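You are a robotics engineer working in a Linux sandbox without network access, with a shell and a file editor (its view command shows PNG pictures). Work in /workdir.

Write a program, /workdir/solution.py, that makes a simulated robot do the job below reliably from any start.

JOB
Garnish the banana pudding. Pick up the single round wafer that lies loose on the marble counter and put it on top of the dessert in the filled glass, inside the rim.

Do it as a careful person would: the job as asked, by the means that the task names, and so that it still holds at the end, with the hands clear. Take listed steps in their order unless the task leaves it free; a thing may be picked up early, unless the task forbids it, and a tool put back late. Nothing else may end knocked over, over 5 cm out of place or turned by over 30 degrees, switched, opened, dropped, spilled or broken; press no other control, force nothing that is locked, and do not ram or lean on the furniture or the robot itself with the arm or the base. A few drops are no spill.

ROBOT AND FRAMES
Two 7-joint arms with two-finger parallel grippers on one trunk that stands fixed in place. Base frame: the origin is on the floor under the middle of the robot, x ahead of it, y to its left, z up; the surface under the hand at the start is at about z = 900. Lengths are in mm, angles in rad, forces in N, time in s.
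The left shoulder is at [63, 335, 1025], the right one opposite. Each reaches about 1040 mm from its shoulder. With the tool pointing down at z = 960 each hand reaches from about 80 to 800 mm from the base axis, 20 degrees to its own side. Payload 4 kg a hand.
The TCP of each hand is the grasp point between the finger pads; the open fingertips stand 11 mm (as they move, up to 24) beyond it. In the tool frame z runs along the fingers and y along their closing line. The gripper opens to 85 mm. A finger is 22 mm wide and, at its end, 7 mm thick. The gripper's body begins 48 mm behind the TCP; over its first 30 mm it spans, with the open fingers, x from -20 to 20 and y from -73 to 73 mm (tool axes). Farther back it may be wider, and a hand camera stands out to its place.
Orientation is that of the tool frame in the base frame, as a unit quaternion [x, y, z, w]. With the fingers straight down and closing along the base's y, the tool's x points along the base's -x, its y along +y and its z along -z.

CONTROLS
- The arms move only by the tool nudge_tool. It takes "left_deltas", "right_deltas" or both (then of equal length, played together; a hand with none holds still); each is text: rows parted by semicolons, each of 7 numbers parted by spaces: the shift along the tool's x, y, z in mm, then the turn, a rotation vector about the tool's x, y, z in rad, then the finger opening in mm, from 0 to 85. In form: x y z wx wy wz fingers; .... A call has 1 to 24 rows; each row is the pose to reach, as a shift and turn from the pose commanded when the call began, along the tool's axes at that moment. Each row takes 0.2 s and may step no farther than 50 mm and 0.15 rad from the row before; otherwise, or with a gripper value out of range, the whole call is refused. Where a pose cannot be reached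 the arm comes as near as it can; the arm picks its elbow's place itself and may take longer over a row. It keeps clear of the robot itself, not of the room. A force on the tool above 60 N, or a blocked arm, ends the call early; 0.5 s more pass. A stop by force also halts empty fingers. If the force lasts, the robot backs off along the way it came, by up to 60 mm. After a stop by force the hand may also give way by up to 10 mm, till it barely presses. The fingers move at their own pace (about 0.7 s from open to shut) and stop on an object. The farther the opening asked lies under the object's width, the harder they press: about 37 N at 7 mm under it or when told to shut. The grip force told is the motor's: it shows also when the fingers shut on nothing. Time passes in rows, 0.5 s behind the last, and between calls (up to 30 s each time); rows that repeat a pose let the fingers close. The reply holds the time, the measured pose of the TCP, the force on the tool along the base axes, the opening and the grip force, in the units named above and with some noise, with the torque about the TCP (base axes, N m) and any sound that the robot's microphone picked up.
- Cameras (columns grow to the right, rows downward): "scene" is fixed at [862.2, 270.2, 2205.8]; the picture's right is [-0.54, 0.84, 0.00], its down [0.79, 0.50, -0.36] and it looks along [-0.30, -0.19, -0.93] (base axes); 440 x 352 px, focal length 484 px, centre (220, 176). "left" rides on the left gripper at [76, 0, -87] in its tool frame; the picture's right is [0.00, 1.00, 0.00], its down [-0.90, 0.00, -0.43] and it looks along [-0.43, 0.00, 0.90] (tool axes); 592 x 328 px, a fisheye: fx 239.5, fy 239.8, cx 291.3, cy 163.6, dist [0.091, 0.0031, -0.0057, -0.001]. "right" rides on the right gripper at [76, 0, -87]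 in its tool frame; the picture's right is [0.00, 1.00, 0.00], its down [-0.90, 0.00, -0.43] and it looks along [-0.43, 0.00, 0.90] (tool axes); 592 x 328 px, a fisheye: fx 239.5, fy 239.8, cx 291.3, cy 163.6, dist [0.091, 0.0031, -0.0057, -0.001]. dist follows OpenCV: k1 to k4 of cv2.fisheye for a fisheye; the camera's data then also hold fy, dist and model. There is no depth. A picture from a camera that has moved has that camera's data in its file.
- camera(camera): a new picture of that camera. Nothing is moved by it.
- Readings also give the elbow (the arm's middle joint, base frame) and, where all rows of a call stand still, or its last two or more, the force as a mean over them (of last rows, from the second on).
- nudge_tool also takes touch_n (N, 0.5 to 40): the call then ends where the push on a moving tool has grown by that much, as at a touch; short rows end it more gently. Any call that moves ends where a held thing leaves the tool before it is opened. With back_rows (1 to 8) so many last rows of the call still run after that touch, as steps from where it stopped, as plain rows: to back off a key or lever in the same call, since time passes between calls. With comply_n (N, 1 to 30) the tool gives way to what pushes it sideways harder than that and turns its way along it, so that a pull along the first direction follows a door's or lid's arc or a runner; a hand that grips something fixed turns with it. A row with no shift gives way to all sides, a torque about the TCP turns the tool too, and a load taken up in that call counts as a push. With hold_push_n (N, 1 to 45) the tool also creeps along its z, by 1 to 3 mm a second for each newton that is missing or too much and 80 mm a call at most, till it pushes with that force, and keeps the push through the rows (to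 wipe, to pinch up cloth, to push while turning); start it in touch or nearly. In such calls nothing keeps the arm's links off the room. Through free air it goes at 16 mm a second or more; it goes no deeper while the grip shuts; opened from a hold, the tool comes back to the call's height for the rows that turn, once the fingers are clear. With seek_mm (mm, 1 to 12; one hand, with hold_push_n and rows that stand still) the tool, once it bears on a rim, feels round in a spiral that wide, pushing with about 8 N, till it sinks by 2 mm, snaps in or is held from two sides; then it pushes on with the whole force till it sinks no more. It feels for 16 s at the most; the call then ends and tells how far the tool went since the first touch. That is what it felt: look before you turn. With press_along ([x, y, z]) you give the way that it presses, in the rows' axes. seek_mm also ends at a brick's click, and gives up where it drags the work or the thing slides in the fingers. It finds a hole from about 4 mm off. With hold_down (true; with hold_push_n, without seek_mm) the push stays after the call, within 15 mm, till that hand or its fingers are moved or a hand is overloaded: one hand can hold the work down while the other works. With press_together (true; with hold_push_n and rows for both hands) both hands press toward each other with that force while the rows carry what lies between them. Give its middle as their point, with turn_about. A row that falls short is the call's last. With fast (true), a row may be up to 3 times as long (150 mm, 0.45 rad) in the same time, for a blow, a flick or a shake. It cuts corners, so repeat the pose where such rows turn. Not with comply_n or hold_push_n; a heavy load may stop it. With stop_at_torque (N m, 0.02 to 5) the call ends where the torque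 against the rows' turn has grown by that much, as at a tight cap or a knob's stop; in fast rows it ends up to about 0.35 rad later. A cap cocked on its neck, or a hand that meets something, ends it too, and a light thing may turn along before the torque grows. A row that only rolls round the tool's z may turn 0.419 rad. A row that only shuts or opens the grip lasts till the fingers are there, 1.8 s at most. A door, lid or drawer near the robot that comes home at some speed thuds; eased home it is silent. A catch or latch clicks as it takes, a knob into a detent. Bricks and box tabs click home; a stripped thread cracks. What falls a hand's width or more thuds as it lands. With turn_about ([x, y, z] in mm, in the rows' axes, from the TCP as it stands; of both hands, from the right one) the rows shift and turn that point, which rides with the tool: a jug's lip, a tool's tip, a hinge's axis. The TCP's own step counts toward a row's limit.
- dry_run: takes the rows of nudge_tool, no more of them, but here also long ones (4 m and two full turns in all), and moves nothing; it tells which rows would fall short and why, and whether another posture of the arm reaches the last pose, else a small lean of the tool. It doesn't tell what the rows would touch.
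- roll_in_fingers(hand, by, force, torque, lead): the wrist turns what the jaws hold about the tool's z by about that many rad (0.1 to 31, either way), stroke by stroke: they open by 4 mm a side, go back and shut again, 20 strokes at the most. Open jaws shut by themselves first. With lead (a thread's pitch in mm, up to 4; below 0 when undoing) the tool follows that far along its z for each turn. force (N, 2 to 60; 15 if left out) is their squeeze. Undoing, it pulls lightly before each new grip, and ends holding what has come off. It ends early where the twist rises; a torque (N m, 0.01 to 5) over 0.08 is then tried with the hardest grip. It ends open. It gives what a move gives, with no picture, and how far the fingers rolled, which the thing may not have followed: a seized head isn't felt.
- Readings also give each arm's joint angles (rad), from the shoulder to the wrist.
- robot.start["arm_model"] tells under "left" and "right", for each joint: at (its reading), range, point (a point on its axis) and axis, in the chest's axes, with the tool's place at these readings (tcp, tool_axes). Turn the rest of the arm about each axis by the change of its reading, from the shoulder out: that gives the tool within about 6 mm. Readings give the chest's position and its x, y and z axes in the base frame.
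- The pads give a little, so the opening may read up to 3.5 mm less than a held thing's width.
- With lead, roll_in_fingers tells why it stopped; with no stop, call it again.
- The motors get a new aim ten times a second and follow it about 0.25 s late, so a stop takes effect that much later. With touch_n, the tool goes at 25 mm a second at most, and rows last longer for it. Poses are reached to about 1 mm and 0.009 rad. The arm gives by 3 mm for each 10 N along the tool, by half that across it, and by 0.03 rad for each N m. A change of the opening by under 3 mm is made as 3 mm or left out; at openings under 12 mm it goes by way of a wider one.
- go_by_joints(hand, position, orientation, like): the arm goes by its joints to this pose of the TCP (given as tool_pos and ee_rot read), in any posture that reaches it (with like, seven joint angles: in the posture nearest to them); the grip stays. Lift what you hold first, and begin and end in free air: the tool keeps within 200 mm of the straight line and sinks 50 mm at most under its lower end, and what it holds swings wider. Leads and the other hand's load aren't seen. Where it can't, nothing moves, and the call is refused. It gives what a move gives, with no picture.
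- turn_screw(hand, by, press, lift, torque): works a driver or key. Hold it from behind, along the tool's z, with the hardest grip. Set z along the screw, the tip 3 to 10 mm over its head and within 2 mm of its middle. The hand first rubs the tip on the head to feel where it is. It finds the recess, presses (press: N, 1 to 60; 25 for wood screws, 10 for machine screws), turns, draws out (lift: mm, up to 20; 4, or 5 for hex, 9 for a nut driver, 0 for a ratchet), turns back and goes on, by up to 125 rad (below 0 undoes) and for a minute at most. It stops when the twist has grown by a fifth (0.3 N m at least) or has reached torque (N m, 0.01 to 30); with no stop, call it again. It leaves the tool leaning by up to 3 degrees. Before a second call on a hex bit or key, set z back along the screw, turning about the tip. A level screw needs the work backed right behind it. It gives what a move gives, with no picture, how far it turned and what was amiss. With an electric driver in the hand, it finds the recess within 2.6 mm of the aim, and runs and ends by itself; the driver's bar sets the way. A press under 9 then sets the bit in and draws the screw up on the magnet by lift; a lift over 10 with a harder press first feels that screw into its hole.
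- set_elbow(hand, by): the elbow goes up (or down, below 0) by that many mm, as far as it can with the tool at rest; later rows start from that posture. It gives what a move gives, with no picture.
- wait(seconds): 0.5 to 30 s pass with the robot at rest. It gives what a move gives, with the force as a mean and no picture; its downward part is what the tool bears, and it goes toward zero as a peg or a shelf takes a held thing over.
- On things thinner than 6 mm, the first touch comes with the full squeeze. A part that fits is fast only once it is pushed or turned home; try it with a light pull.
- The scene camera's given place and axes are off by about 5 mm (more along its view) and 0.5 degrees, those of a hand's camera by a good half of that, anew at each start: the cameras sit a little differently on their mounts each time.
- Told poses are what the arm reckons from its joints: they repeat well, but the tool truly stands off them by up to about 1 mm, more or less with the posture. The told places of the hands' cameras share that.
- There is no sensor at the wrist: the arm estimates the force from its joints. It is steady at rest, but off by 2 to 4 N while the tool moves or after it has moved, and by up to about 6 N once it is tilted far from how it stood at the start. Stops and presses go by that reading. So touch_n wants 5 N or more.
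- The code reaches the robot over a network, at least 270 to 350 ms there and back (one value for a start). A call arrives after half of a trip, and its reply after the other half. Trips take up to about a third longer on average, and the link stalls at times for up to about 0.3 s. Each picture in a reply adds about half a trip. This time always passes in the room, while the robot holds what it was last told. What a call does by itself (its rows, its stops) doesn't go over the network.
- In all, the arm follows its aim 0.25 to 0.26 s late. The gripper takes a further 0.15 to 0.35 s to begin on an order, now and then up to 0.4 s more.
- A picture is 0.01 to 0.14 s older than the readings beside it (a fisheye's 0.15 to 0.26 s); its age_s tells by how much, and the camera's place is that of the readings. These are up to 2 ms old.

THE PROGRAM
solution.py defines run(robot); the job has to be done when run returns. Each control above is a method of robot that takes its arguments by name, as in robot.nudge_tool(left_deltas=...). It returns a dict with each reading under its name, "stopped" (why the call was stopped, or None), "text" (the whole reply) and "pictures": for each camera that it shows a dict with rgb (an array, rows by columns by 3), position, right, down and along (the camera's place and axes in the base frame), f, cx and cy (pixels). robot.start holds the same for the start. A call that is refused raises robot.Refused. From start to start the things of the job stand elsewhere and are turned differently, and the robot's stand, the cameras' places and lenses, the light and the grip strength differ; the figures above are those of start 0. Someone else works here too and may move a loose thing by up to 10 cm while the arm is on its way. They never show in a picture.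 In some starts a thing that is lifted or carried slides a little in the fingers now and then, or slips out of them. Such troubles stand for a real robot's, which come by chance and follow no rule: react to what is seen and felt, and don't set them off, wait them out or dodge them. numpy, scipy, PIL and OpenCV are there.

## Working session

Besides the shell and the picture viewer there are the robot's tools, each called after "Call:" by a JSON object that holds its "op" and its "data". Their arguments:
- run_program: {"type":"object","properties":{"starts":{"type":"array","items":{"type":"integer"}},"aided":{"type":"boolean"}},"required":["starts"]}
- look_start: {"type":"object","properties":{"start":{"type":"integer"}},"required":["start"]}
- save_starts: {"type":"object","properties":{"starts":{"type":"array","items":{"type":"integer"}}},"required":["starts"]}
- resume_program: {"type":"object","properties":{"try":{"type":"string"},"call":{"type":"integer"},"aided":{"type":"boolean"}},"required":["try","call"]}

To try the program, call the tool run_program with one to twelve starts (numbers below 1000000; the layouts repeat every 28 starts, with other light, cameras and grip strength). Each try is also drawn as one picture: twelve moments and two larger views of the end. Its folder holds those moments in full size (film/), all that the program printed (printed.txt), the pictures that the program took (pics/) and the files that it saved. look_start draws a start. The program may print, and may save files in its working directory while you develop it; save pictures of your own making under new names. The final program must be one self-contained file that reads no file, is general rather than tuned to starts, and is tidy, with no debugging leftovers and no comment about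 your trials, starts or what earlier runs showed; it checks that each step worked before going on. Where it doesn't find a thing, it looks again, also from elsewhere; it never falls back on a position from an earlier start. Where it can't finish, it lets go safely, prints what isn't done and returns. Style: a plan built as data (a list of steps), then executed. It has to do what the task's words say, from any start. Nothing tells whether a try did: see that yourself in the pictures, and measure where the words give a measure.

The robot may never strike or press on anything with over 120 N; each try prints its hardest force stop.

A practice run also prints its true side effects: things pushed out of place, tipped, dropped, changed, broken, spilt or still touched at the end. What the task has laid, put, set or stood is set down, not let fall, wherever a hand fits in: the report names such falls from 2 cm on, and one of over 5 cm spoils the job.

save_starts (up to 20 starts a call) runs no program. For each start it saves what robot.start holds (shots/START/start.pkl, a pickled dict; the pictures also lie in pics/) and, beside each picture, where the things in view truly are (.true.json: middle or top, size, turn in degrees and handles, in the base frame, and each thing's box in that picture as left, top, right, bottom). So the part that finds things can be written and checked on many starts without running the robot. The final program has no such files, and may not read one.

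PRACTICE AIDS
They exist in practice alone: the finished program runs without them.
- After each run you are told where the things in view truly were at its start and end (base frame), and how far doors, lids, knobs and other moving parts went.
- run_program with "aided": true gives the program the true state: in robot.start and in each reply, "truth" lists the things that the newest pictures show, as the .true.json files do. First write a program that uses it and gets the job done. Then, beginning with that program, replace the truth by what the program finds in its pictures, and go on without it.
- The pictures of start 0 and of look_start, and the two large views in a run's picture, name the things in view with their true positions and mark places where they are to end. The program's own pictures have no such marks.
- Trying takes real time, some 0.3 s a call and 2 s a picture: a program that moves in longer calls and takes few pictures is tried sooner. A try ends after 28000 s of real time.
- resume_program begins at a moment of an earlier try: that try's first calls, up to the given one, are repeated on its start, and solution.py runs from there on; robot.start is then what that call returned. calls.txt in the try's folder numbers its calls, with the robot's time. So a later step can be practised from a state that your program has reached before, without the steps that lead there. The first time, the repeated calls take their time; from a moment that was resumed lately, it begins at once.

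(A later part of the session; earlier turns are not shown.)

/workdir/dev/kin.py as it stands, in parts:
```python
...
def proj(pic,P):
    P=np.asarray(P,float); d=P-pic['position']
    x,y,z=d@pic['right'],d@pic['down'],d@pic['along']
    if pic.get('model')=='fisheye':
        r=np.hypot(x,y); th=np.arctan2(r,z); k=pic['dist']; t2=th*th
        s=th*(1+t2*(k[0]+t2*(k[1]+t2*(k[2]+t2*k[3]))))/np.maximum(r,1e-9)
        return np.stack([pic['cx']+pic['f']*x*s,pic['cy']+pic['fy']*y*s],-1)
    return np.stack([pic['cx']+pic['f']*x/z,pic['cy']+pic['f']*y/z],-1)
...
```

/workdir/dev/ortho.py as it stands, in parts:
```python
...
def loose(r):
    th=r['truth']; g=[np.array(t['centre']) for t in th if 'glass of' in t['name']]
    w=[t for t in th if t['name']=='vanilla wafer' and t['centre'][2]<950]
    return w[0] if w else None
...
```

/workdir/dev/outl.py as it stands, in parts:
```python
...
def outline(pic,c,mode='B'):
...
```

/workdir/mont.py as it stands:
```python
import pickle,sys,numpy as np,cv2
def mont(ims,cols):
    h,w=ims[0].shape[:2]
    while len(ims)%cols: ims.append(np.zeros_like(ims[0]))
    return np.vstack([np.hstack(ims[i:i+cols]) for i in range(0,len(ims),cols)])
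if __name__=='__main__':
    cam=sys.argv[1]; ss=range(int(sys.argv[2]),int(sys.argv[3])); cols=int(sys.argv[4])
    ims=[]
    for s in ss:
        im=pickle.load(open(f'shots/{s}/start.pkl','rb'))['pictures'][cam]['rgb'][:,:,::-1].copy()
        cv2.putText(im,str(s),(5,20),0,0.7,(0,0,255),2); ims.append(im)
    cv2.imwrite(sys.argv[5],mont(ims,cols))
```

```bash
cd /workdir; for s in 13 11 23 16; do echo == $s; grep -n -A4 "^lifted" runs/015_start$s/out.txt | head -6 | cut -c1-250; done; grep -B1 -A1 "^slipped" runs/015_start13/out.txt | cut -c1-250; cat > t5.py <<'EOF'
import pickle, numpy as np, cv2
from mont import mont
ims=[]
for s in [11,23,13,16]:
    L=pickle.load(open('runs/015_start%d/log.pkl'%s,'rb'))
    A=[r['pictures'][cam]['rgb'] for tag,cam,r,last in L if tag=='A'][1]
    S=[r['pictures'][cam]['rgb'] for tag,cam,r,last in L if tag=='find'][0]
    ims.append(np.hstack([A,S[:328]]))
cv2.imwrite('v/a.png',np.vstack(ims)[...,::-1])
EOF
python t5.py
```

```text
== 13
29:lifted [815. -27. 980.] ([572.0, 105.0, 908.0], -177.0, 1)
30-  go [731.7, -61.07, 1062.0, 0.39, 0.54, -3.14] err [ 0.9 -0.2 -5.2] w 27.6 9.1 Fz 0.3 q4 1.063 t 56.8  []
31-  go [732.61, -61.11, 1060.0, 0.39, 0.54, -3.14] err [-0.1  0.1 -0.1] w 85.2 0.1 Fz 1.2 q4 1.044 t 58.8  ['heard: thud']
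32-slipped [815. -27. 980.] ([733.0, -61.0, 924.0], 144.0, 180)
33-  go [350.0, -300.0, 1150.0, 0.12, 0.0, -2.0] err [-0.7  0.1  1.5] w 85.2 0.0 Fz 0.8 q4 1.504 t 62.7  []
--
== 11
32:lifted [865.  23. 980.] ([404.0, 230.0, 913.0], -5.0, 0)
33-  go [781.09, 55.54, 1062.0, -0.37, 0.67, 3.14] err [-113.7   53.5 -111.7] w 23.8 0.0 Fz -1.6 q4 1.478 t 62.7 stopped in row 11 (left hand): the held thing left the tool; the commanded pose is now the []
34-  go [663.45, 110.74, 1060.0, -0.35, 0.45, 3.09] err [-0.6  0.3  0.2] w 85.1 0.0 Fz -1.7 q4 1.222 t 64.6  []
35-slipped [865.  23. 980.] ([665.0, 92.0, 904.0], -125.0, 180)
36-  go [350.0, 300.0, 1150.0, -0.12, -0.0, 2.0] err [ 0.6 -0.2 -0.2] w 85.1 0.1 Fz 0.3 q4 1.471 t 68.2  []
--
== 23
32:lifted [815. -77. 980.] ([356.0, 60.0, 912.0], -33.0, 0)
33-  go [729.86, -106.16, 1062.0, 0.33, 0.49, -3.14] err [-111.5   50.1 -111.8] w 24.8 0.1 Fz -1.8 q4 1.429 t 58.1 stopped in row 16 (right hand): the held thing left the tool; the commanded pose is now th []
34-  go [614.66, -55.7, 1060.0, 0.52, 0.34, -3.08] err [-0.3  0.6  0.4] w 85.3 0.0 Fz 0.1 q4 1.169 t 60.0  []
35-slipped [815. -77. 980.] ([597.0, -52.0, 904.0], -173.0, 0)
36-  go [350.0, -300.0, 1150.0, 0.12, 0.0, -2.0] err [0. 0. 0.] w 85.3 0.0 Fz -0.9 q4 1.506 t 63.2  []
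--
== 16
32:lifted [815. -77. 980.] ([398.0, -224.0, 913.0], 152.0, 0)
33-  go [729.74, -105.82, 1062.0, 0.33, 0.48, -3.14] err [-40.3 -13.9 -45. ] w 24.3 0.1 Fz -1.1 q4 1.192 t 62.9 stopped in row 19 (right hand): the held thing left the tool; the commanded pose is now th []
34-  go [688.07, -120.32, 1060.0, 0.32, 0.43, -3.14] err [ 0.  -0.5  0.3] w 85.3 0.1 Fz -1.9 q4 1.108 t 64.5  []
35-slipped [815. -77. 980.] ([664.0, -99.0, 924.0], -137.0, 143)
36-  go [350.0, -300.0, 1150.0, 0.11, 0.0, -2.0] err [-0.3  0.  -0.4] w 85.3 0.2 Fz 0.9 q4 1.48 t 68.2  []
--
  go [732.61, -61.11, 1060.0, 0.39, 0.54, -3.14] err [-0.1  0.1 -0.1] w 85.2 0.1 Fz 1.2 q4 1.044 t 58.8  ['heard: thud']
slipped [815. -27. 980.] ([733.0, -61.0, 924.0], 144.0, 180)
  go [350.0, -300.0, 1150.0, 0.12, 0.0, -2.0] err [-0.7  0.1  1.5] w 85.2 0.0 Fz 0.8 q4 1.504 t 62.7  []
```

View /workdir/v/a.png

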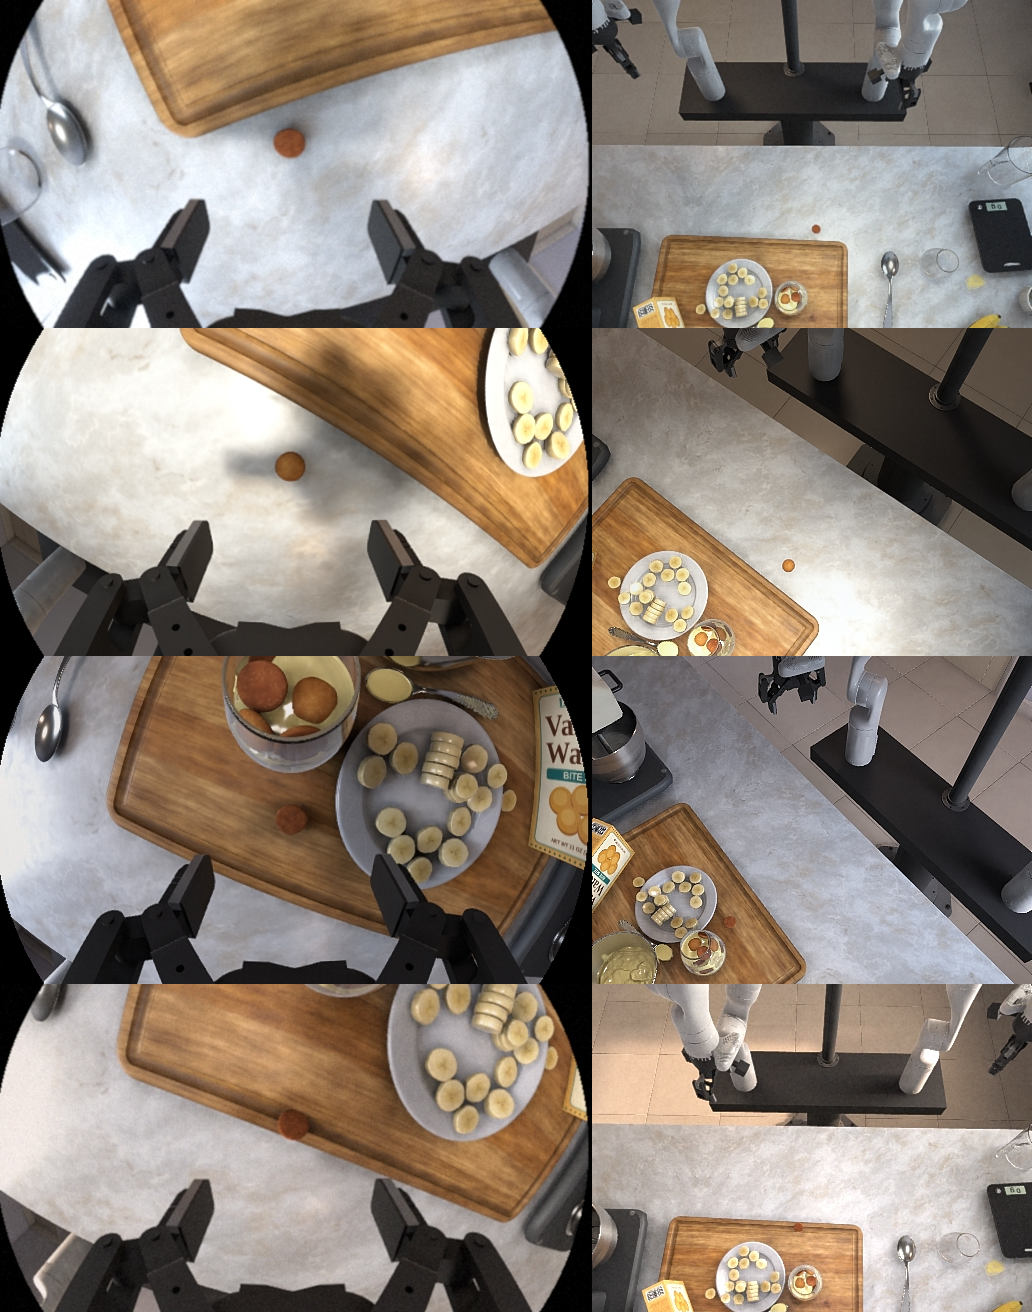

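```bash
cd /workdir; sed -n 20,30p runs/015_start13/out.txt | cut -c1-260; echo; sed -n 20,31p runs/015_start16/out.txt | cut -c1-260; python - <<'EOF'
import pickle
L=pickle.load(open('runs/015_start13/log.pkl','rb'))
for tag,cam,r,last in L:
    if tag=='down': print(last['text']); print(last.keys()); print({k:v for k,v in r['pictures'][cam].items() if k!='rgb'}); break
EOF
tail -n +20 runs/015_start13/calls.txt | head -12 | cut -c1-200
```

```text
A2 [815. -27. 980.] ([572.0, 105.0, 904.0], -177.0, 0)
  go [572.0, 105.0, 925.0, 0.71, 0.0, -4.5] err [0.7 0.  0.1] w 38.0 0.0 Fz 0.2 q4 0.522 t 41.4  []
near [815. -27. 980.] ([572.0, 105.0, 904.0], -177.0, 0)
  go [572.0, 105.0, 905.0, 0.71, 0.0, -4.5] err [0.2 0.5 0.2] w 38.0 0.0 Fz 1.7 q4 0.595 t 43.4  []
  go [572.0, 105.0, 894.0, 0.71, 0.0, -4.5] err [ 0.2 -0.2  4.1] w 38.0 0.6 Fz 5.8 q4 0.618 t 45.9  []
  go [572.28, 104.72, 895.8, 0.71, 0.0, -4.5] err [0.3 0.1 3.1] w 31.6 1.5 Fz 9.8 q4 0.616 t 47.6  []
down [815. -27. 980.] ([571.0, 104.0, 904.0], -177.0, 0)
  go [572.28, 104.72, 895.8, 0.71, 0.0, -4.5] err [-0.3 -0.8  3.5] w 27.6 9.1 Fz 12.4 q4 0.62 t 49.8  []
  go [572.28, 104.72, 907.8, 0.71, 0.0, -4.5] err [ 0.2 -0.5 -3.9] w 27.6 8.4 Fz 0.2 q4 0.606 t 51.4  []
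lifted [815. -27. 980.] ([572.0, 105.0, 908.0], -177.0, 1)
  go [731.7, -61.07, 1062.0, 0.39, 0.54, -3.14] err [ 0.9 -0.2 -5.2] w 27.6 9.1 Fz 0.3 q4 1.063 t 56.8  []

A2 [815. -77. 980.] ([388.0, -228.0, 904.0], 154.0, 0)
  go [388.0, -228.0, 925.0, 0.31, 0.0, -4.6] err [ 0.3 -0.6  0.1] w 37.5 0.1 Fz 0.5 q4 1.944 t 44.3  []
near [815. -77. 980.] ([388.0, -228.0, 904.0], 154.0, 0)
  go [388.0, -228.0, 905.0, 0.31, 0.0, -4.6] err [ 0.2 -0.2  0. ] w 37.5 0.0 Fz 0.4 q4 1.981 t 46.1  []
  go [388.0, -228.0, 894.0, 0.31, 0.0, -4.6] err [0.1 0.1 4.7] w 37.5 0.0 Fz 1.5 q4 1.993 t 48.5 stopped in row 8 (right hand): the force on the tool changed by as much as was asked; the  []
  go [388.02, -227.85, 901.2, 0.31, 0.0, -4.6] err [-0.2 -0.3 -0. ] w 31.6 0.0 Fz -1.8 q4 1.997 t 49.9  []
  go [398.98, -222.97, 901.2, 0.31, 0.0, -4.6] err [ 0.6 -0.  -0.1] w 31.6 0.0 Fz 0.7 q4 1.958 t 51.3  []
  go [397.61, -223.58, 901.2, 0.31, 0.0, -4.6] err [ 0.3 -0.9 -0. ] w 31.6 0.0 Fz -0.4 q4 1.958 t 52.3  []
  go [397.61, -223.58, 896.4, 0.31, 0.0, -4.6] err [ 0.5 -0.4  3.3] w 32.1 0.4 Fz 8.6 q4 1.963 t 53.9  []
down [815. -77. 980.] ([397.0, -224.0, 904.0], 152.0, 0)
  go [397.61, -223.58, 896.4, 0.31, 0.0, -4.6] err [ 0.4 -0.5  3.7] w 27.5 8.9 Fz 7.9 q4 1.963 t 56.4  []
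  go [397.61, -223.58, 908.4, 0.31, 0.0, -4.6] err [-0.2 -0.1  0.1] w 27.5 9.0 Fz -1.4 q4 1.948 t 58.0  []
t: 47.6
left_tool_pos: [300.8, 399.0, 1224.2]
left_ee_rot: [-0.421, 0.907, 0.001, -0.002]
left_contact_force: [0.0, 0.3, 0.9]
left_mean force: [0.02, 0.32, 0.98]
left_moment: [-0.01, -0.11, 0.18]
left_grip_width: 85.2
left_grasp_force: 0.2
left_joint angles: [0.152, -0.136, 0.347, 1.403, 0.051, 1.869, 2.478]
left_elbow: [6.0, 343.9, 1442.1]
right_tool_pos: [572.6, 104.8, 922.9]
right_ee_rot: [0.948, -0.318, 0.0, -0.002]
right_contact_force: [-0.8, 0.8, 9.8]
right_mean force: [-1.76, 0.34, 9.93]
right_moment: [-0.57, 0.08, 0.01]
right_grip_width: 31.6
right_grasp_force: 1.5
right_joint angles: [0.841, 1.031, 0.532, 0.616, -0.454, 1.56, -1.19]
right_elbow: [307.0, -63.9, 1238.1]
right joints allow a turn about the tool's z of: [1.92, -4.538]
chest position: [-0.1, -0.0, 1024.8]
chest axes: [[1.0, 0.0, 0.0002], [0.0, 1.0, 0.0001], [-0.0002, -0.0001, 1.0]]
dict_keys(['stopped', 'text', 't', 'left_tool_pos', 'left_ee_rot', 'left_contact_force', 'left_mean force', 'left_moment', 'left_grip_width', 'left_grasp_force', 'left_joint angles', 'left_elbow', 'right_tool_pos', 'right_ee_rot', 'right_contact_force', 'right_mean force', 'right_moment', 'right_grip_width', 'right_grasp_force', 'right_joint angles', 'right_elbow', "right joints allow a turn about the tool's z of", 'chest position', 'chest axes', 'truth'])
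{'position': array([ 633.2,   57.8, 1008.8]), 'right': array([-0.6022, -0.7984, -0.0031]), 'down': array([-0.7209,  0.5421,  0.4318]), 'along': array([-0.343 ,  0.2622, -0.902 ]), 'f': 239.5, 'cx': 291.3, 'cy': 163.6, 'fy': 239.8, 'dist': array([ 0.091 ,  0.0031, -0.0057, -0.001 ]), 'model': 'fisheye', 'age_s': 0.175}
20 37.5 s nudge_tool
21 37.9 s camera
22 41.4 s nudge_tool
23 41.8 s camera
24 43.4 s nudge_tool
25 45.9 s nudge_tool
26 47.6 s nudge_tool
27 47.9 s camera
28 49.8 s nudge_tool
29 51.4 s nudge_tool
30 51.8 s camera
31 56.8 s nudge_tool
```

```bash
cd /workdir; cat > dev/cal.py <<'EOF'
import sys, pickle, numpy as np, cv2, itertools
sys.path.insert(0,'/workdir/dev')
from kin import *
from ortho import loose
from outl import outline
from scipy.ndimage import map_coordinates
def toolpose(last,side): return np.array(last[side+'_tool_pos']),Rot.from_quat(last[side+'_ee_rot']).as_matrix()
def pad_fit(pic,tcp,R,gap=85.2,tip=11.,th=7.2):
    g=cv2.GaussianBlur(pic['rgb'].astype(np.float32).mean(2),(0,0),0.7)
    P=[];N=[]
    for s in (1,-1):
        y=gap/2
        for a,b,n,k in [((11,y+1,tip),(11,y+th-1,tip),(1,0,1),12),((9,y,tip),(-9,y,tip),(0,-1,1),12),((-11,y,tip-3),(-11,y,tip-32),(-1,-1,0),14),((11,y+th,tip-1),(11,y+th,tip-6),(1,1,0),5)]:
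            P.append(np.linspace(a,b,k)*[1,s,1]); N.append(np.tile(np.array(n)*[1,s,1],(k,1)))
    P=np.vstack(P)@R.T+tcp; N=np.vstack(N)@R.T
    best=np.zeros(3); grid=np.array(list(itertools.product(range(-6,7),repeat=3)))
    for step,off in [(1.7,1.),(0.4,0.5),(0.1,0.5)]:
        D=best+step*grid
        Q=P[None]-(D@R.T)[:,None]
        def I(Q):
            uv=proj(pic,Q); return map_coordinates(g,[uv[...,1],uv[...,0]],order=1,mode='nearest')
        sc=(I(Q+off*N)-I(Q-off*N)).mean(1); best=D[sc.argmax()]
    return best,sc.max()
def fixpic(pic,R,x):
    p=dict(pic); p['position']=pic['position']+R@x[:3]; Q=Rot.from_rotvec(R@x[3:6]).as_matrix()
    for k in('right','down','along'): p[k]=Q@pic[k]
    return p
if __name__=='__main__':
  for run in sys.argv[1:]:
    L=pickle.load(open('runs/%s/log.pkl'%run,'rb')); obs=[]; print(run)
    for tag,cam,r,last in L:
        if tag=='down': break
        if tag in('A','B','C','D','A2','near'):
            t=loose(r); c=np.array(t['centre'],float); c[2]-=2; pic=r['pictures'][cam]; tcp,R=toolpose(last,cam)
            cc,rr,co=outline(pic,c); obs.append((pic,R,proj(pic,cc),tag))
            if tag in 'ABCD':
                b,sc=pad_fit(pic,tcp,R); print('   pads',tag,np.round(b,1),round(sc,1),'f',pic['f'],np.round(R.T@(pic['position']-tcp),1))
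    def f(x): return np.r_[np.concatenate([(proj(fixpic(p,R,x),x[6:9])-uv)/0.3 for p,R,uv,_ in obs]),x[:3]/4,x[3:6]/0.005]
    s=least_squares(f,np.r_[np.zeros(6),c]); x=s.x
    print('   bundle',np.round(x[:3],1),np.round(x[3:6]*1000,1),'at tip',np.round(x[:3]+np.cross(x[3:6],[-76,0,100]),1),'wafer err',np.round(x[6:]-c,1),'rms px %.2f'%(0.3*np.sqrt(np.mean(s.fun[:-6]**2))))
EOF
python dev/cal.py 015_start{1,6,11,23,13,16}
```

```text
015_start1
   pads A [  8.7  -7.4 -11.5] 45.4 f 239.5 [ 76.3  -0.1 -86.3]
   pads B [ 6.3  3.2 -7.3] 57.0 f 239.5 [ 75.8  -0.4 -86.4]
   pads C [-3.2 -1.3  2.4] 57.3 f 239.5 [ 76.8   0.2 -86.1]
   pads D [-1.6 -1.2  3.1] 52.3 f 239.5 [ 76.5  -0.6 -86.2]
   bundle [-2.8 -1.2  2.3] [ 0.3 -0.5 -0.6] at tip [-2.9 -1.2  2.2] wafer err [-1.   0.3 -0.6] rms px 0.10
015_start6
   pads A [ 6.  -0.5 -5.9] 74.7 f 239.5 [ 75.5  -0.9 -87. ]
   pads B [  8.1  -3.1 -11. ] 49.0 f 239.5 [ 77.   -1.  -87.2]
   pads C [ 5.5 -1.9 -4.6] 78.6 f 239.5 [ 74.9   0.1 -87.4]
   pads D [ 4.4 -0.5 -4.8] 84.4 f 239.5 [ 76.5  -1.2 -87.1]
   bundle [ 3.9 -1.3 -7.8] [ 2.2 -2.   0.6] at tip [ 3.7 -1.5 -7.9] wafer err [-0.   1.1  0.7] rms px 0.12
015_start11
   pads A [ 6.7  6.1 -9.9] 23.7 f 239.5 [ 77.4   0.2 -87.4]
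   pads B [ 4.4 -1.9 -3.7] 25.1 f 239.5 [ 76.4   1.4 -87.3]
   pads C [-0.3  2.9  1.1] 65.8 f 239.5 [ 76.7  -1.1 -87.1]
   pads D [ 2.6  3.9 -5.5] 48.5 f 239.5 [ 77.7   0.1 -86. ]
   bundle [ 0.1  1.3 -0.8] [-1.1 -5.  -4. ] at tip [-0.4  1.7 -1.2] wafer err [ 1.3 -0.6 -0.1] rms px 0.09
015_start23
   pads A [  1.5  -1.6 -10.7] 41.1 f 239.5 [ 77.5   0.2 -85.7]
   pads B [-6.1  8.6  3.8] 12.5 f 239.5 [ 78.2  -0.6 -85.8]
   pads C [-2.3  0.5 -4.4] 73.0 f 239.5 [ 77.2   0.6 -85.7]
   pads D [  1.8  -1.6 -11.1] 46.9 f 239.5 [ 77.3   0.3 -85.4]
   bundle [-3.2  0.8 -5.4] [-4.6 -2.3  5.4] at tip [-3.4  0.8 -5.6] wafer err [ 0.1  0.2 -1.3] rms px 0.16
015_start13
   pads A [ 1.3 -0.9 -1.6] 81.6 f 239.5 [ 75.7   0.1 -86. ]
   pads B [ 0.3 -1.4 -1.6] 86.1 f 239.5 [ 76.5   0.6 -85.9]
   pads C [ 5.5  1.9 -7.4] 35.3 f 239.5 [ 75.6  -0.3 -86. ]
   pads D [ 1.3 -1.3 -1.6] 68.8 f 239.5 [ 75.7   0.5 -86.3]
   bundle [ 0.1 -1.6 -3.1] [-8.9 -0.9  1. ] at tip [ 0.  -0.8 -3.2] wafer err [ 0.3 -1.2 -2.6] rms px 0.37
015_start16
   pads A [ 2.  -2.5 -8.3] 43.9 f 239.5 [ 76.9  -0.3 -86.1]
   pads B [ 2.2  2.6 -7.4] 48.3 f 239.5 [ 76.8  -0.6 -86. ]
   pads C [-2.4 -0.9 -2.7] 57.0 f 239.5 [ 76.3   0.7 -86.1]
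   pads D [-0.9 -0.2 -2.2] 59.3 f 239.5 [ 75.9   0.1 -86.1]
   bundle [-1.7  0.  -2.2] [ 1.  -2.4  3.5] at tip [-1.9 -0.3 -2.4] wafer err [ 0.4 -0.1 -1.1] rms px 0.15
```

```bash
cd /workdir; cat > t6.py <<'EOF'
import pickle, numpy as np, cv2,sys
sys.path.insert(0,'dev')
from kin import *
rows=[]
for s in [1,6,11,23]:
    L=pickle.load(open('runs/015_start%d/log.pkl'%s,'rb')); ims={}
    for tag,cam,r,last in L:
        if tag in('survey0','survey1','survey3','stage','over','after'):
            g=[t for t in r['truth'] if 'glass of' in t['name']][0]['centre']; pic=r['pictures'][cam]
            uv=proj(pic,[g[0],g[1],1030]); im=cv2.getRectSubPix(pic['rgb'],(200,200),tuple(map(float,uv)))
            ims[tag]=cv2.resize(im,None,fx=1.3,fy=1.3,interpolation=cv2.INTER_CUBIC)
    rows.append(np.hstack(list(ims.values())))
cv2.imwrite('v/a.png',np.vstack(rows)[...,::-1])
EOF
python t6.py
```

```text
(no output)
```

View /workdir/v/a.png

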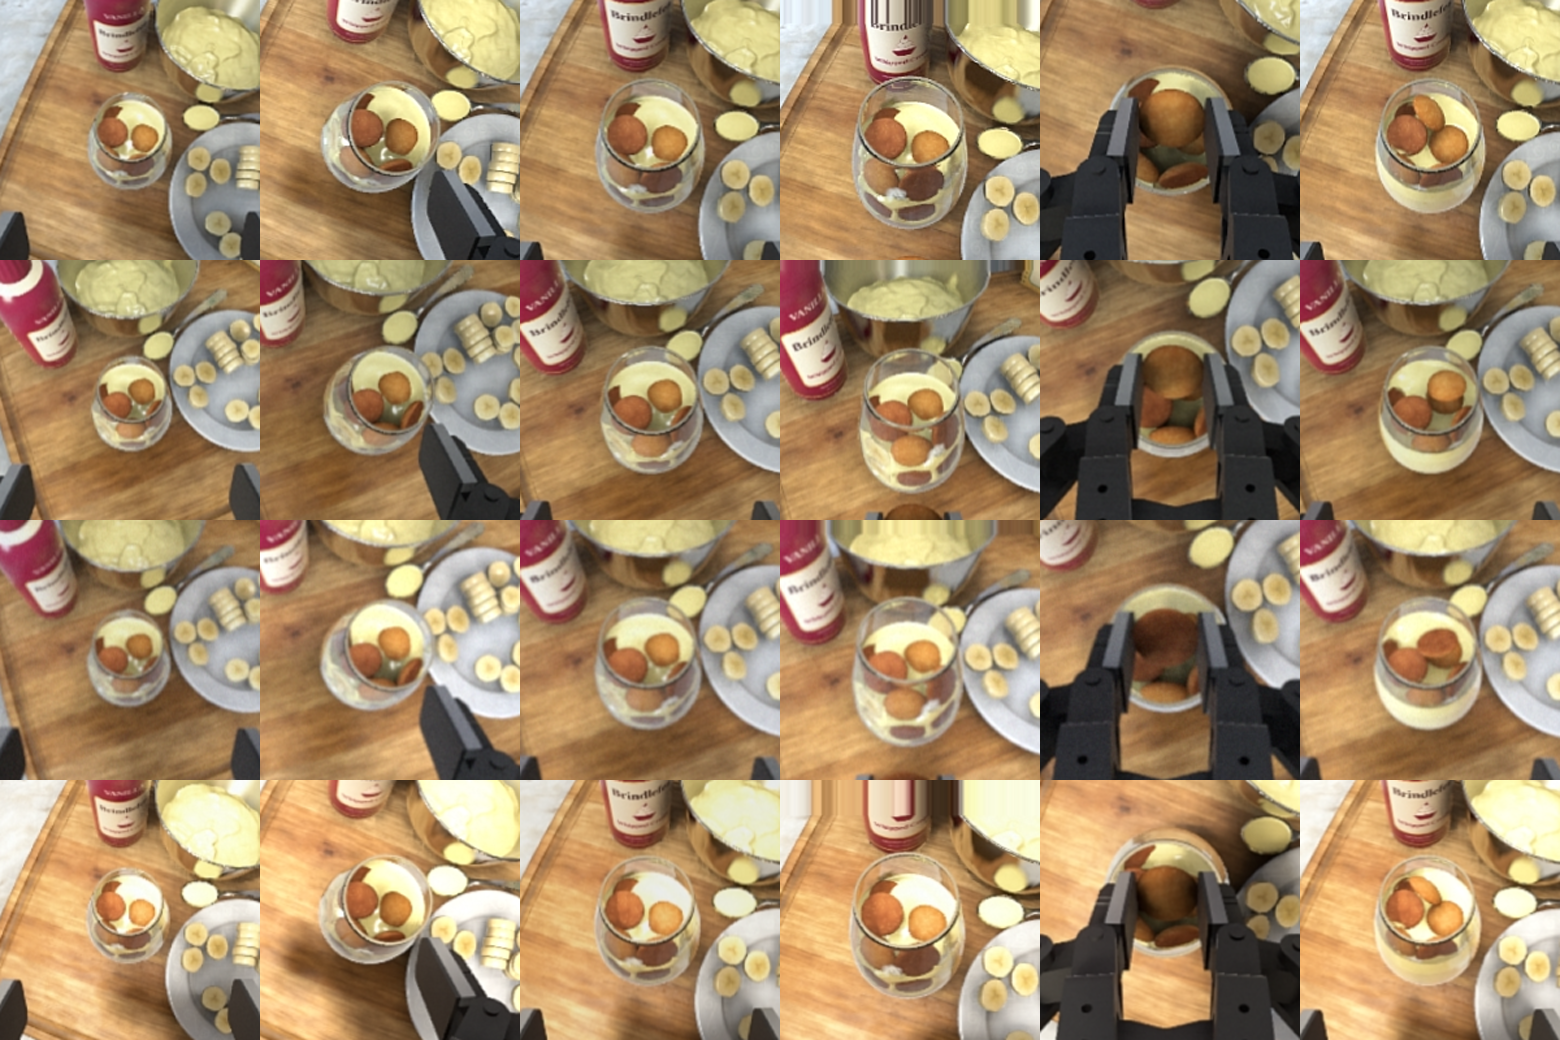

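```bash
cd /workdir; cat > t6.py <<'EOF'
import pickle, numpy as np, cv2,sys
sys.path.insert(0,'dev')
from kin import *
rows=[]
for s in [1,23]:
    L=pickle.load(open('runs/015_start%d/log.pkl'%s,'rb')); ims={}
    for tag,cam,r,last in L:
        if tag in('survey3','in','after'):
            g=[t for t in r['truth'] if 'glass of' in t['name']][0]['centre']; pic=r['pictures'][cam]
            uv=proj(pic,[g[0],g[1],1020]); im=cv2.getRectSubPix(pic['rgb'],(140,140),tuple(map(float,uv)))
            ims[tag]=cv2.resize(im,None,fx=3.3,fy=3.3,interpolation=cv2.INTER_CUBIC)
    rows.append(np.hstack(list(ims.values())))
cv2.imwrite('v/a.png',np.vstack(rows)[...,::-1])
EOF
python t6.py; ls runs/015_start1 runs/015_start1/film
```

```text
runs/015_start1:
calls.txt
film
film.png
log.pkl
out.txt
pics
printed.txt
solution.py

runs/015_start1/film:
00_0s.png
01_3s.png
02_9s.png
03_22s.png
04_28s.png
05_34s.png
06_42s.png
07_48s.png
08_54s.png
09_67s.png
10_72s.png
11_75s.png
```

View /workdir/v/a.png

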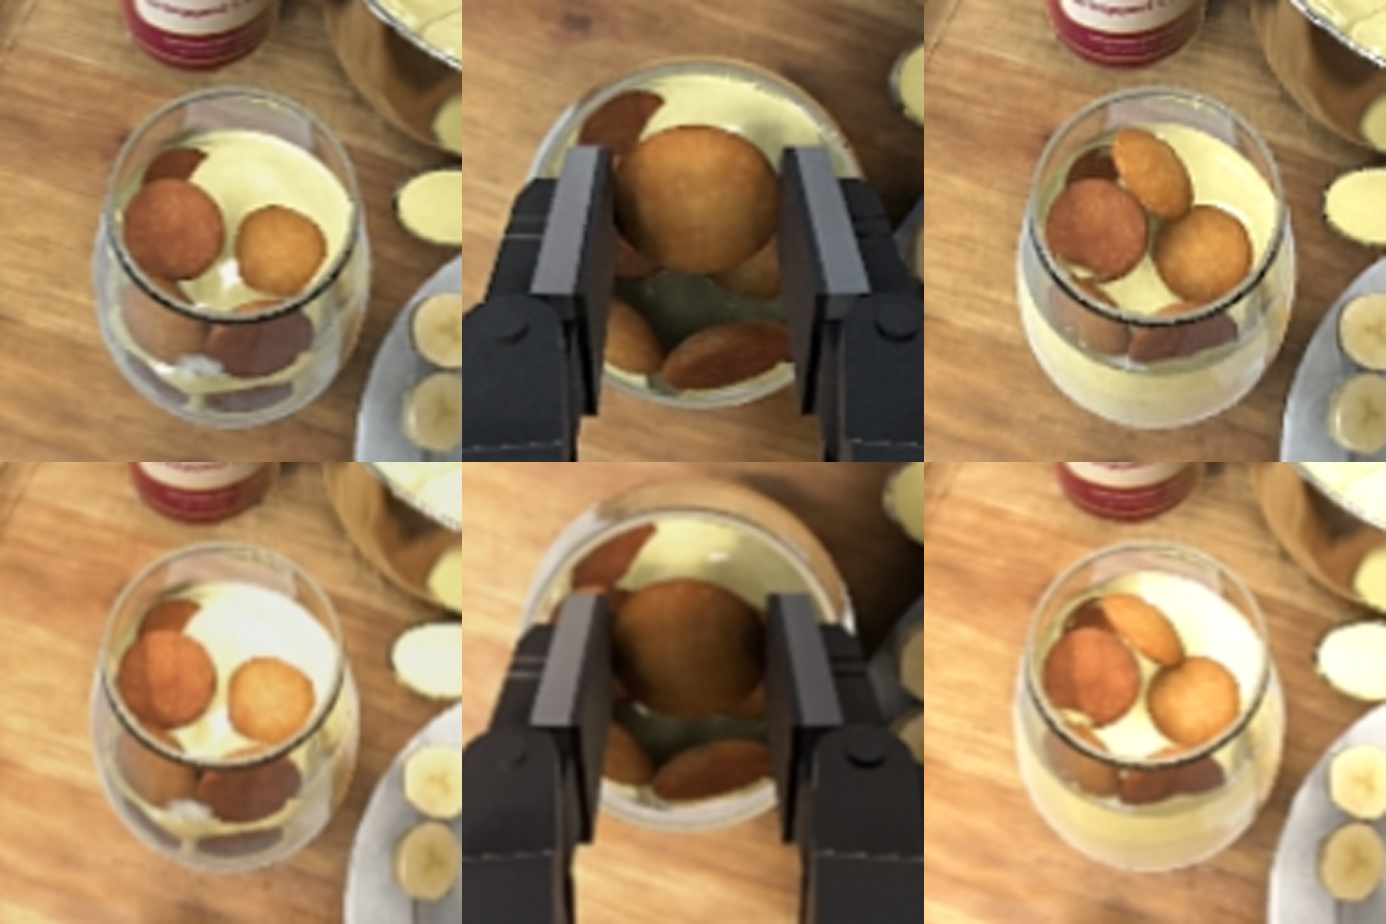

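View /workdir/runs/015_start1/film.png

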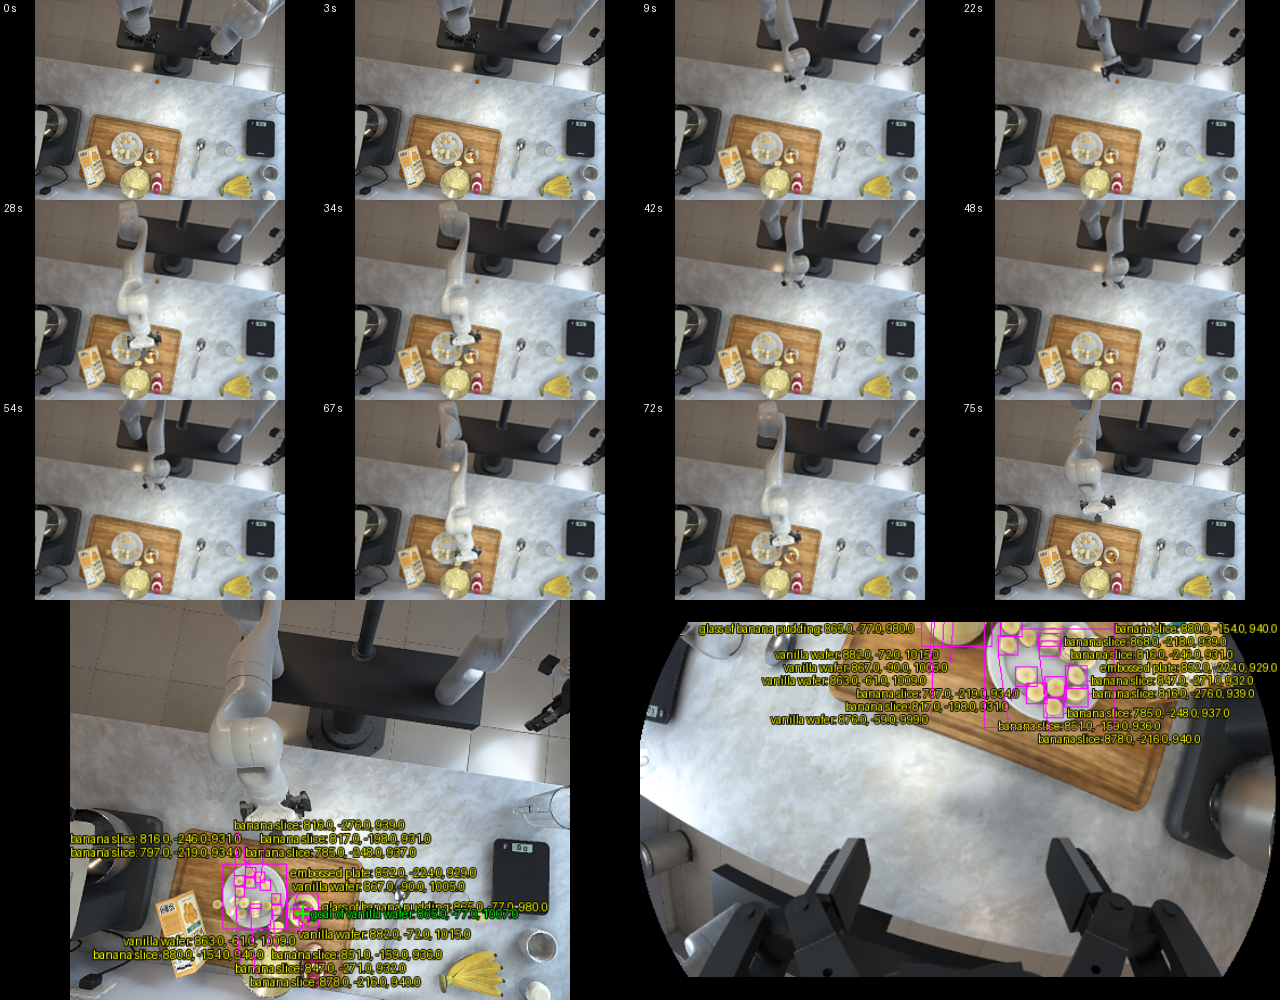

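```bash
cd /workdir; cat > dev/rim.py <<'EOF'
import sys, pickle, numpy as np, cv2, itertools
sys.path.insert(0,'/workdir/dev')
from kin import *
from ortho import loose
from outl import outline
from scipy.ndimage import map_coordinates
def fix(pic,x):
    A=np.array([pic['right'],pic['down'],pic['along']]); B=Rot.from_rotvec(x[3:6]).as_matrix()@A
    return dict(pic,position=pic['position']+x[:3]@A,right=B[0],down=B[1],along=B[2])
def calib(L,verbose=False):
    obs=[]
    for tag,cam,r,last in L:
        if tag=='down': break
        if tag in('A','B','C','D','near'):
            t=loose(r); c=np.array(t['centre'],float); c[2]-=2; pic=r['pictures'][cam]
            cc,rr,co=outline(pic,c); obs.append((pic,proj(pic,cc)))
    def f(x): return np.r_[np.concatenate([(proj(fix(p,x),x[6:9])-uv)/0.3 for p,uv in obs]),x[:3]/4,x[3:6]/0.005]
    s=least_squares(f,np.r_[np.zeros(6),c],loss='soft_l1')
    if verbose: print(np.round(s.fun[:-6]*.3,1),np.round(s.x[6:]-c,1))
    return s.x
def sample(pic,P,img):
    uv=proj(pic,P).astype(np.float32); sh=uv.shape[:-1]; uv=uv.reshape(-1,sh[-1],2)
    return cv2.remap(img,uv[...,0],uv[...,1],cv2.INTER_CUBIC,borderMode=cv2.BORDER_REPLICATE).reshape(sh+img.shape[2:])
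if __name__=='__main__':
  rows=[]
  for run in sys.argv[1:]:
    L=pickle.load(open('runs/%s/log.pkl'%run,'rb')); x=calib(L,True); ims={}
    for tag,cam,r,last in L:
        if tag in('survey0','survey1','survey2','survey3','stage','over') and tag not in ims:
            g=[t for t in r['truth'] if 'glass of' in t['name']][0]['centre']; pic=fix(r['pictures'][cam],x)
            a=np.linspace(0,2*np.pi,250); rad=np.arange(19.3,35.3,0.125)
            P=np.stack([g[0]+np.outer(rad,np.cos(a)),g[1]+np.outer(rad,np.sin(a)),np.full((len(rad),250),1040.)],-1)
            im=sample(pic,P,np.ascontiguousarray(pic['rgb'])); im[64,::10]=(0,0,255); im[:,:2]=0; im[:2]=0; ims[tag]=im
    rows.append(np.hstack(list(ims.values())))
  cv2.imwrite('v/a.png',np.vstack(rows)[...,::-1])
EOF
python dev/rim.py 015_start{1,6,11,23,13,16}
```

```text
[ 0.1 -0.  -0.1 -0.   0.   0.1 -0.2 -0.   0.2  0. ] [-1.   0.2 -0.6]
[-0.  -0.  -0.  -0.   0.  -0.  -0.2  0.   0.2  0. ] [-0.   1.1  0.9]
[ 0.   0.2 -0.  -0.1 -0.1  0.   0.   0.   0.1 -0.1] [ 1.3 -0.6  0.1]
[ 0.3 -0.   0.  -0.  -0.   0.  -0.4  0.   0.   0. ] [ 0.1  0.2 -1.2]
[ 0.2 -0.1  0.2  0.1 -0.1 -0.1  0.2  0.  -1.6  0. ] [ 0.5 -1.2 -2.6]
[-0.   0.1  0.1  0.1 -0.  -0.1  0.1  0.  -0.3 -0. ] [ 0.4 -0.1 -1.1]
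```

View /workdir/v/a.png

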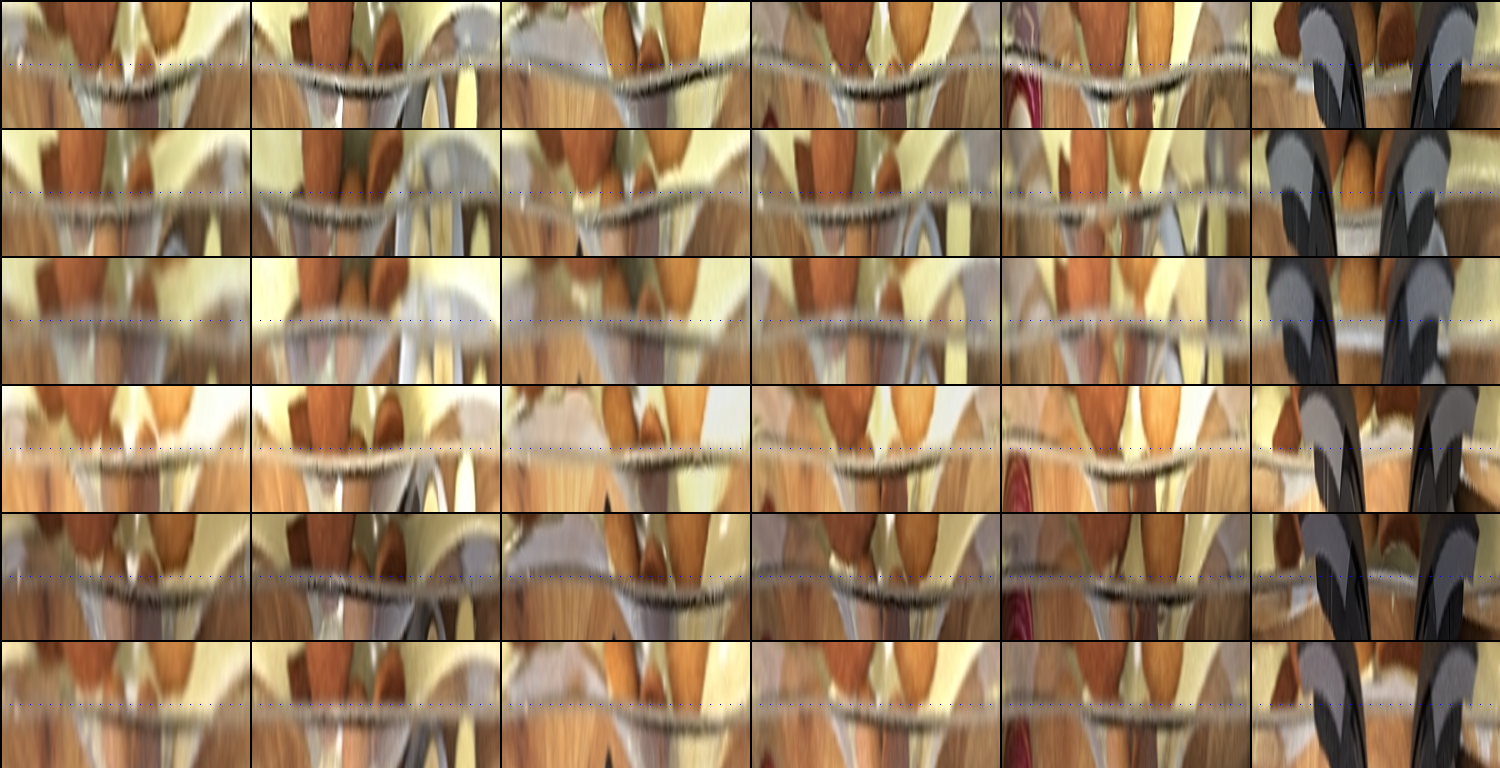

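```bash
cd /workdir; cat > dev/circ.py <<'EOF'
import sys, pickle, numpy as np, cv2
sys.path.insert(0,'/workdir/dev')
from kin import *
from rim import fix, calib
from scipy.signal import fftconvolve
def plan(pic,c,half,res):
    a=np.arange(-half,half+res/2,res); P=np.stack(np.broadcast_arrays(c[0]+a[:,None],c[1]+a[None],c[2]),-1)
    uv=proj(pic,P).astype(np.float32)
    return cv2.remap(pic['rgb'].astype(np.float32),uv[...,0],uv[...,1],cv2.INTER_CUBIC,borderMode=cv2.BORDER_CONSTANT),P
def roundness(im,radius,res,sig=1.0,eps=0.02,blur=0.5):
    im=np.log(np.maximum(cv2.GaussianBlur(im,(0,0),blur/res),0)+20)
    gx,gy=np.gradient(im,res,axis=(0,1)); z=((gx+1j*gy)**2).sum(2); z/=(gx**2+gy**2).sum(2)+eps**2
    n=int((radius+3*sig)/res); a=np.arange(-n,n+1)*res; q=a[:,None]+1j*a[None]
    k=np.exp(-0.5*((abs(q)-radius)/sig)**2); 
    return fftconvolve(z,k/k.sum()*np.exp(-2j*np.angle(q)),'same').real
if __name__=='__main__':
  for run in sys.argv[1:]:
    L=pickle.load(open('runs/%s/log.pkl'%run,'rb')); x=calib(L); pics={}
    for tag,cam,r,last in L:
        if tag in('survey0','survey1','survey2','survey3','stage','after') and tag not in pics:
            g=np.array([t for t in r['truth'] if 'glass of' in t['name']][0]['centre']); pics[tag]=fix(r['pictures'][cam],x)
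    s=run+' '
    for tag,pic in pics.items():
        im,P=plan(pic,[g[0],g[1],1040],150,0.7); S=roundness(im,28.3,0.7)
        i=np.unravel_index(S.argmax(),S.shape); d=np.linalg.norm(P-P[i],axis=-1)
        s+='%s %.2f/%.2f | '%(np.round(P[i]-g,0)[:2],S[i],S[d>4].max())
    print(s)
    for R in (27.8,28.3,28.8):
      best=[]
      for z in np.arange(1030,1050.1,0.5):
        S=0
        for tag in ['survey0','survey1','survey2','survey3']:
            im,P=plan(pics[tag],[g[0],g[1],z],44,0.4); S=S+roundness(im,R,0.4)/4
        i=np.unravel_index(S.argmax(),S.shape); best.append((S[i],*(P[i]-[g[0],g[1],1040])))
      print('    multi',R,np.round(max(best),2),end='')
    print()
EOF
time python dev/circ.py 015_start{1,6,11,23,13,16}
```

```text
015_start1 [-1. -0.] 0.73/0.62 | [-1.  0.] 0.77/0.58 | [-2. -0.] 0.82/0.58 | [-2.  0.] 0.78/0.53 | [-2.  0.] 0.80/0.51 | [-2. -0.] 0.80/0.59 | 
    multi 27.8 [ 0.77 -1.6  -0.    1.5 ]    multi 28.3 [ 0.78 -1.2  -0.    0.  ]    multi 28.8 [ 0.77 -0.8   0.4  -1.5 ]
015_start6 [-0. -0.] 0.77/0.61 | [-1.  0.] 0.76/0.61 | [-0.  2.] 0.76/0.61 | [-0.  0.] 0.73/0.55 | [-0.  0.] 0.72/0.51 | [-0.  0.] 0.74/0.57 | 
    multi 27.8 [ 0.75 -1.2   1.2   4.5 ]    multi 28.3 [ 0.76 -0.8   1.2   3.  ]    multi 28.8 [ 0.76 -0.4   1.2   1.5 ]
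015_start11 [ 3. -2.] 0.78/0.65 | [ 1. -1.] 0.79/0.62 | [ 2. -0.] 0.77/0.63 | [ 2. -1.] 0.76/0.58 | [ 2. -0.] 0.74/0.53 | [ 2. -2.] 0.75/0.61 | 
    multi 27.8 [ 0.76  1.2  -0.8   3.  ]    multi 28.3 [ 0.77  1.6  -0.8   1.5 ]    multi 28.8 [ 0.77  2.   -0.8  -0.5 ]
015_start23 [-0.  0.] 0.76/0.55 | [-0.  1.] 0.82/0.63 | [ 0. -0.] 0.83/0.65 | [-1.  0.] 0.80/0.53 | [-2. -0.] 0.83/0.50 | [-0.  0.] 0.80/0.56 | 
    multi 27.8 [ 0.79 -0.4  -0.    1.  ]    multi 28.3 [ 0.81 -0.    0.4  -1.  ]    multi 28.8 [ 0.81  0.4   0.8  -2.5 ]
015_start13 [-1. -0.] 0.71/0.60 | [-1. -2.] 0.77/0.60 | [-2. -2.] 0.84/0.55 | [-1. -1.] 0.77/0.57 | [-0. -1.] 0.79/0.54 | [ 0. -1.] 0.80/0.59 | 
    multi 27.8 [ 0.75 -1.6  -1.2   2.5 ]    multi 28.3 [ 0.77 -1.2  -1.2   0.5 ]    multi 28.8 [ 0.77 -0.8  -0.8  -1.  ]
015_start16 [ 0. -0.] 0.71/0.63 | [ 0. -0.] 0.78/0.59 | [ 0. -1.] 0.82/0.62 | [ 0. -1.] 0.79/0.54 | [ 0. -0.] 0.79/0.53 | [-0. -1.] 0.78/0.57 | 
    multi 27.8 [ 0.76 -0.   -0.8   1.5 ]    multi 28.3 [ 0.77  0.4  -0.8   0.  ]    multi 28.8 [ 0.78  0.8  -0.4  -1.5 ]
real	0m30.128s
user	0m29.977s
sys	0m0.352s
```

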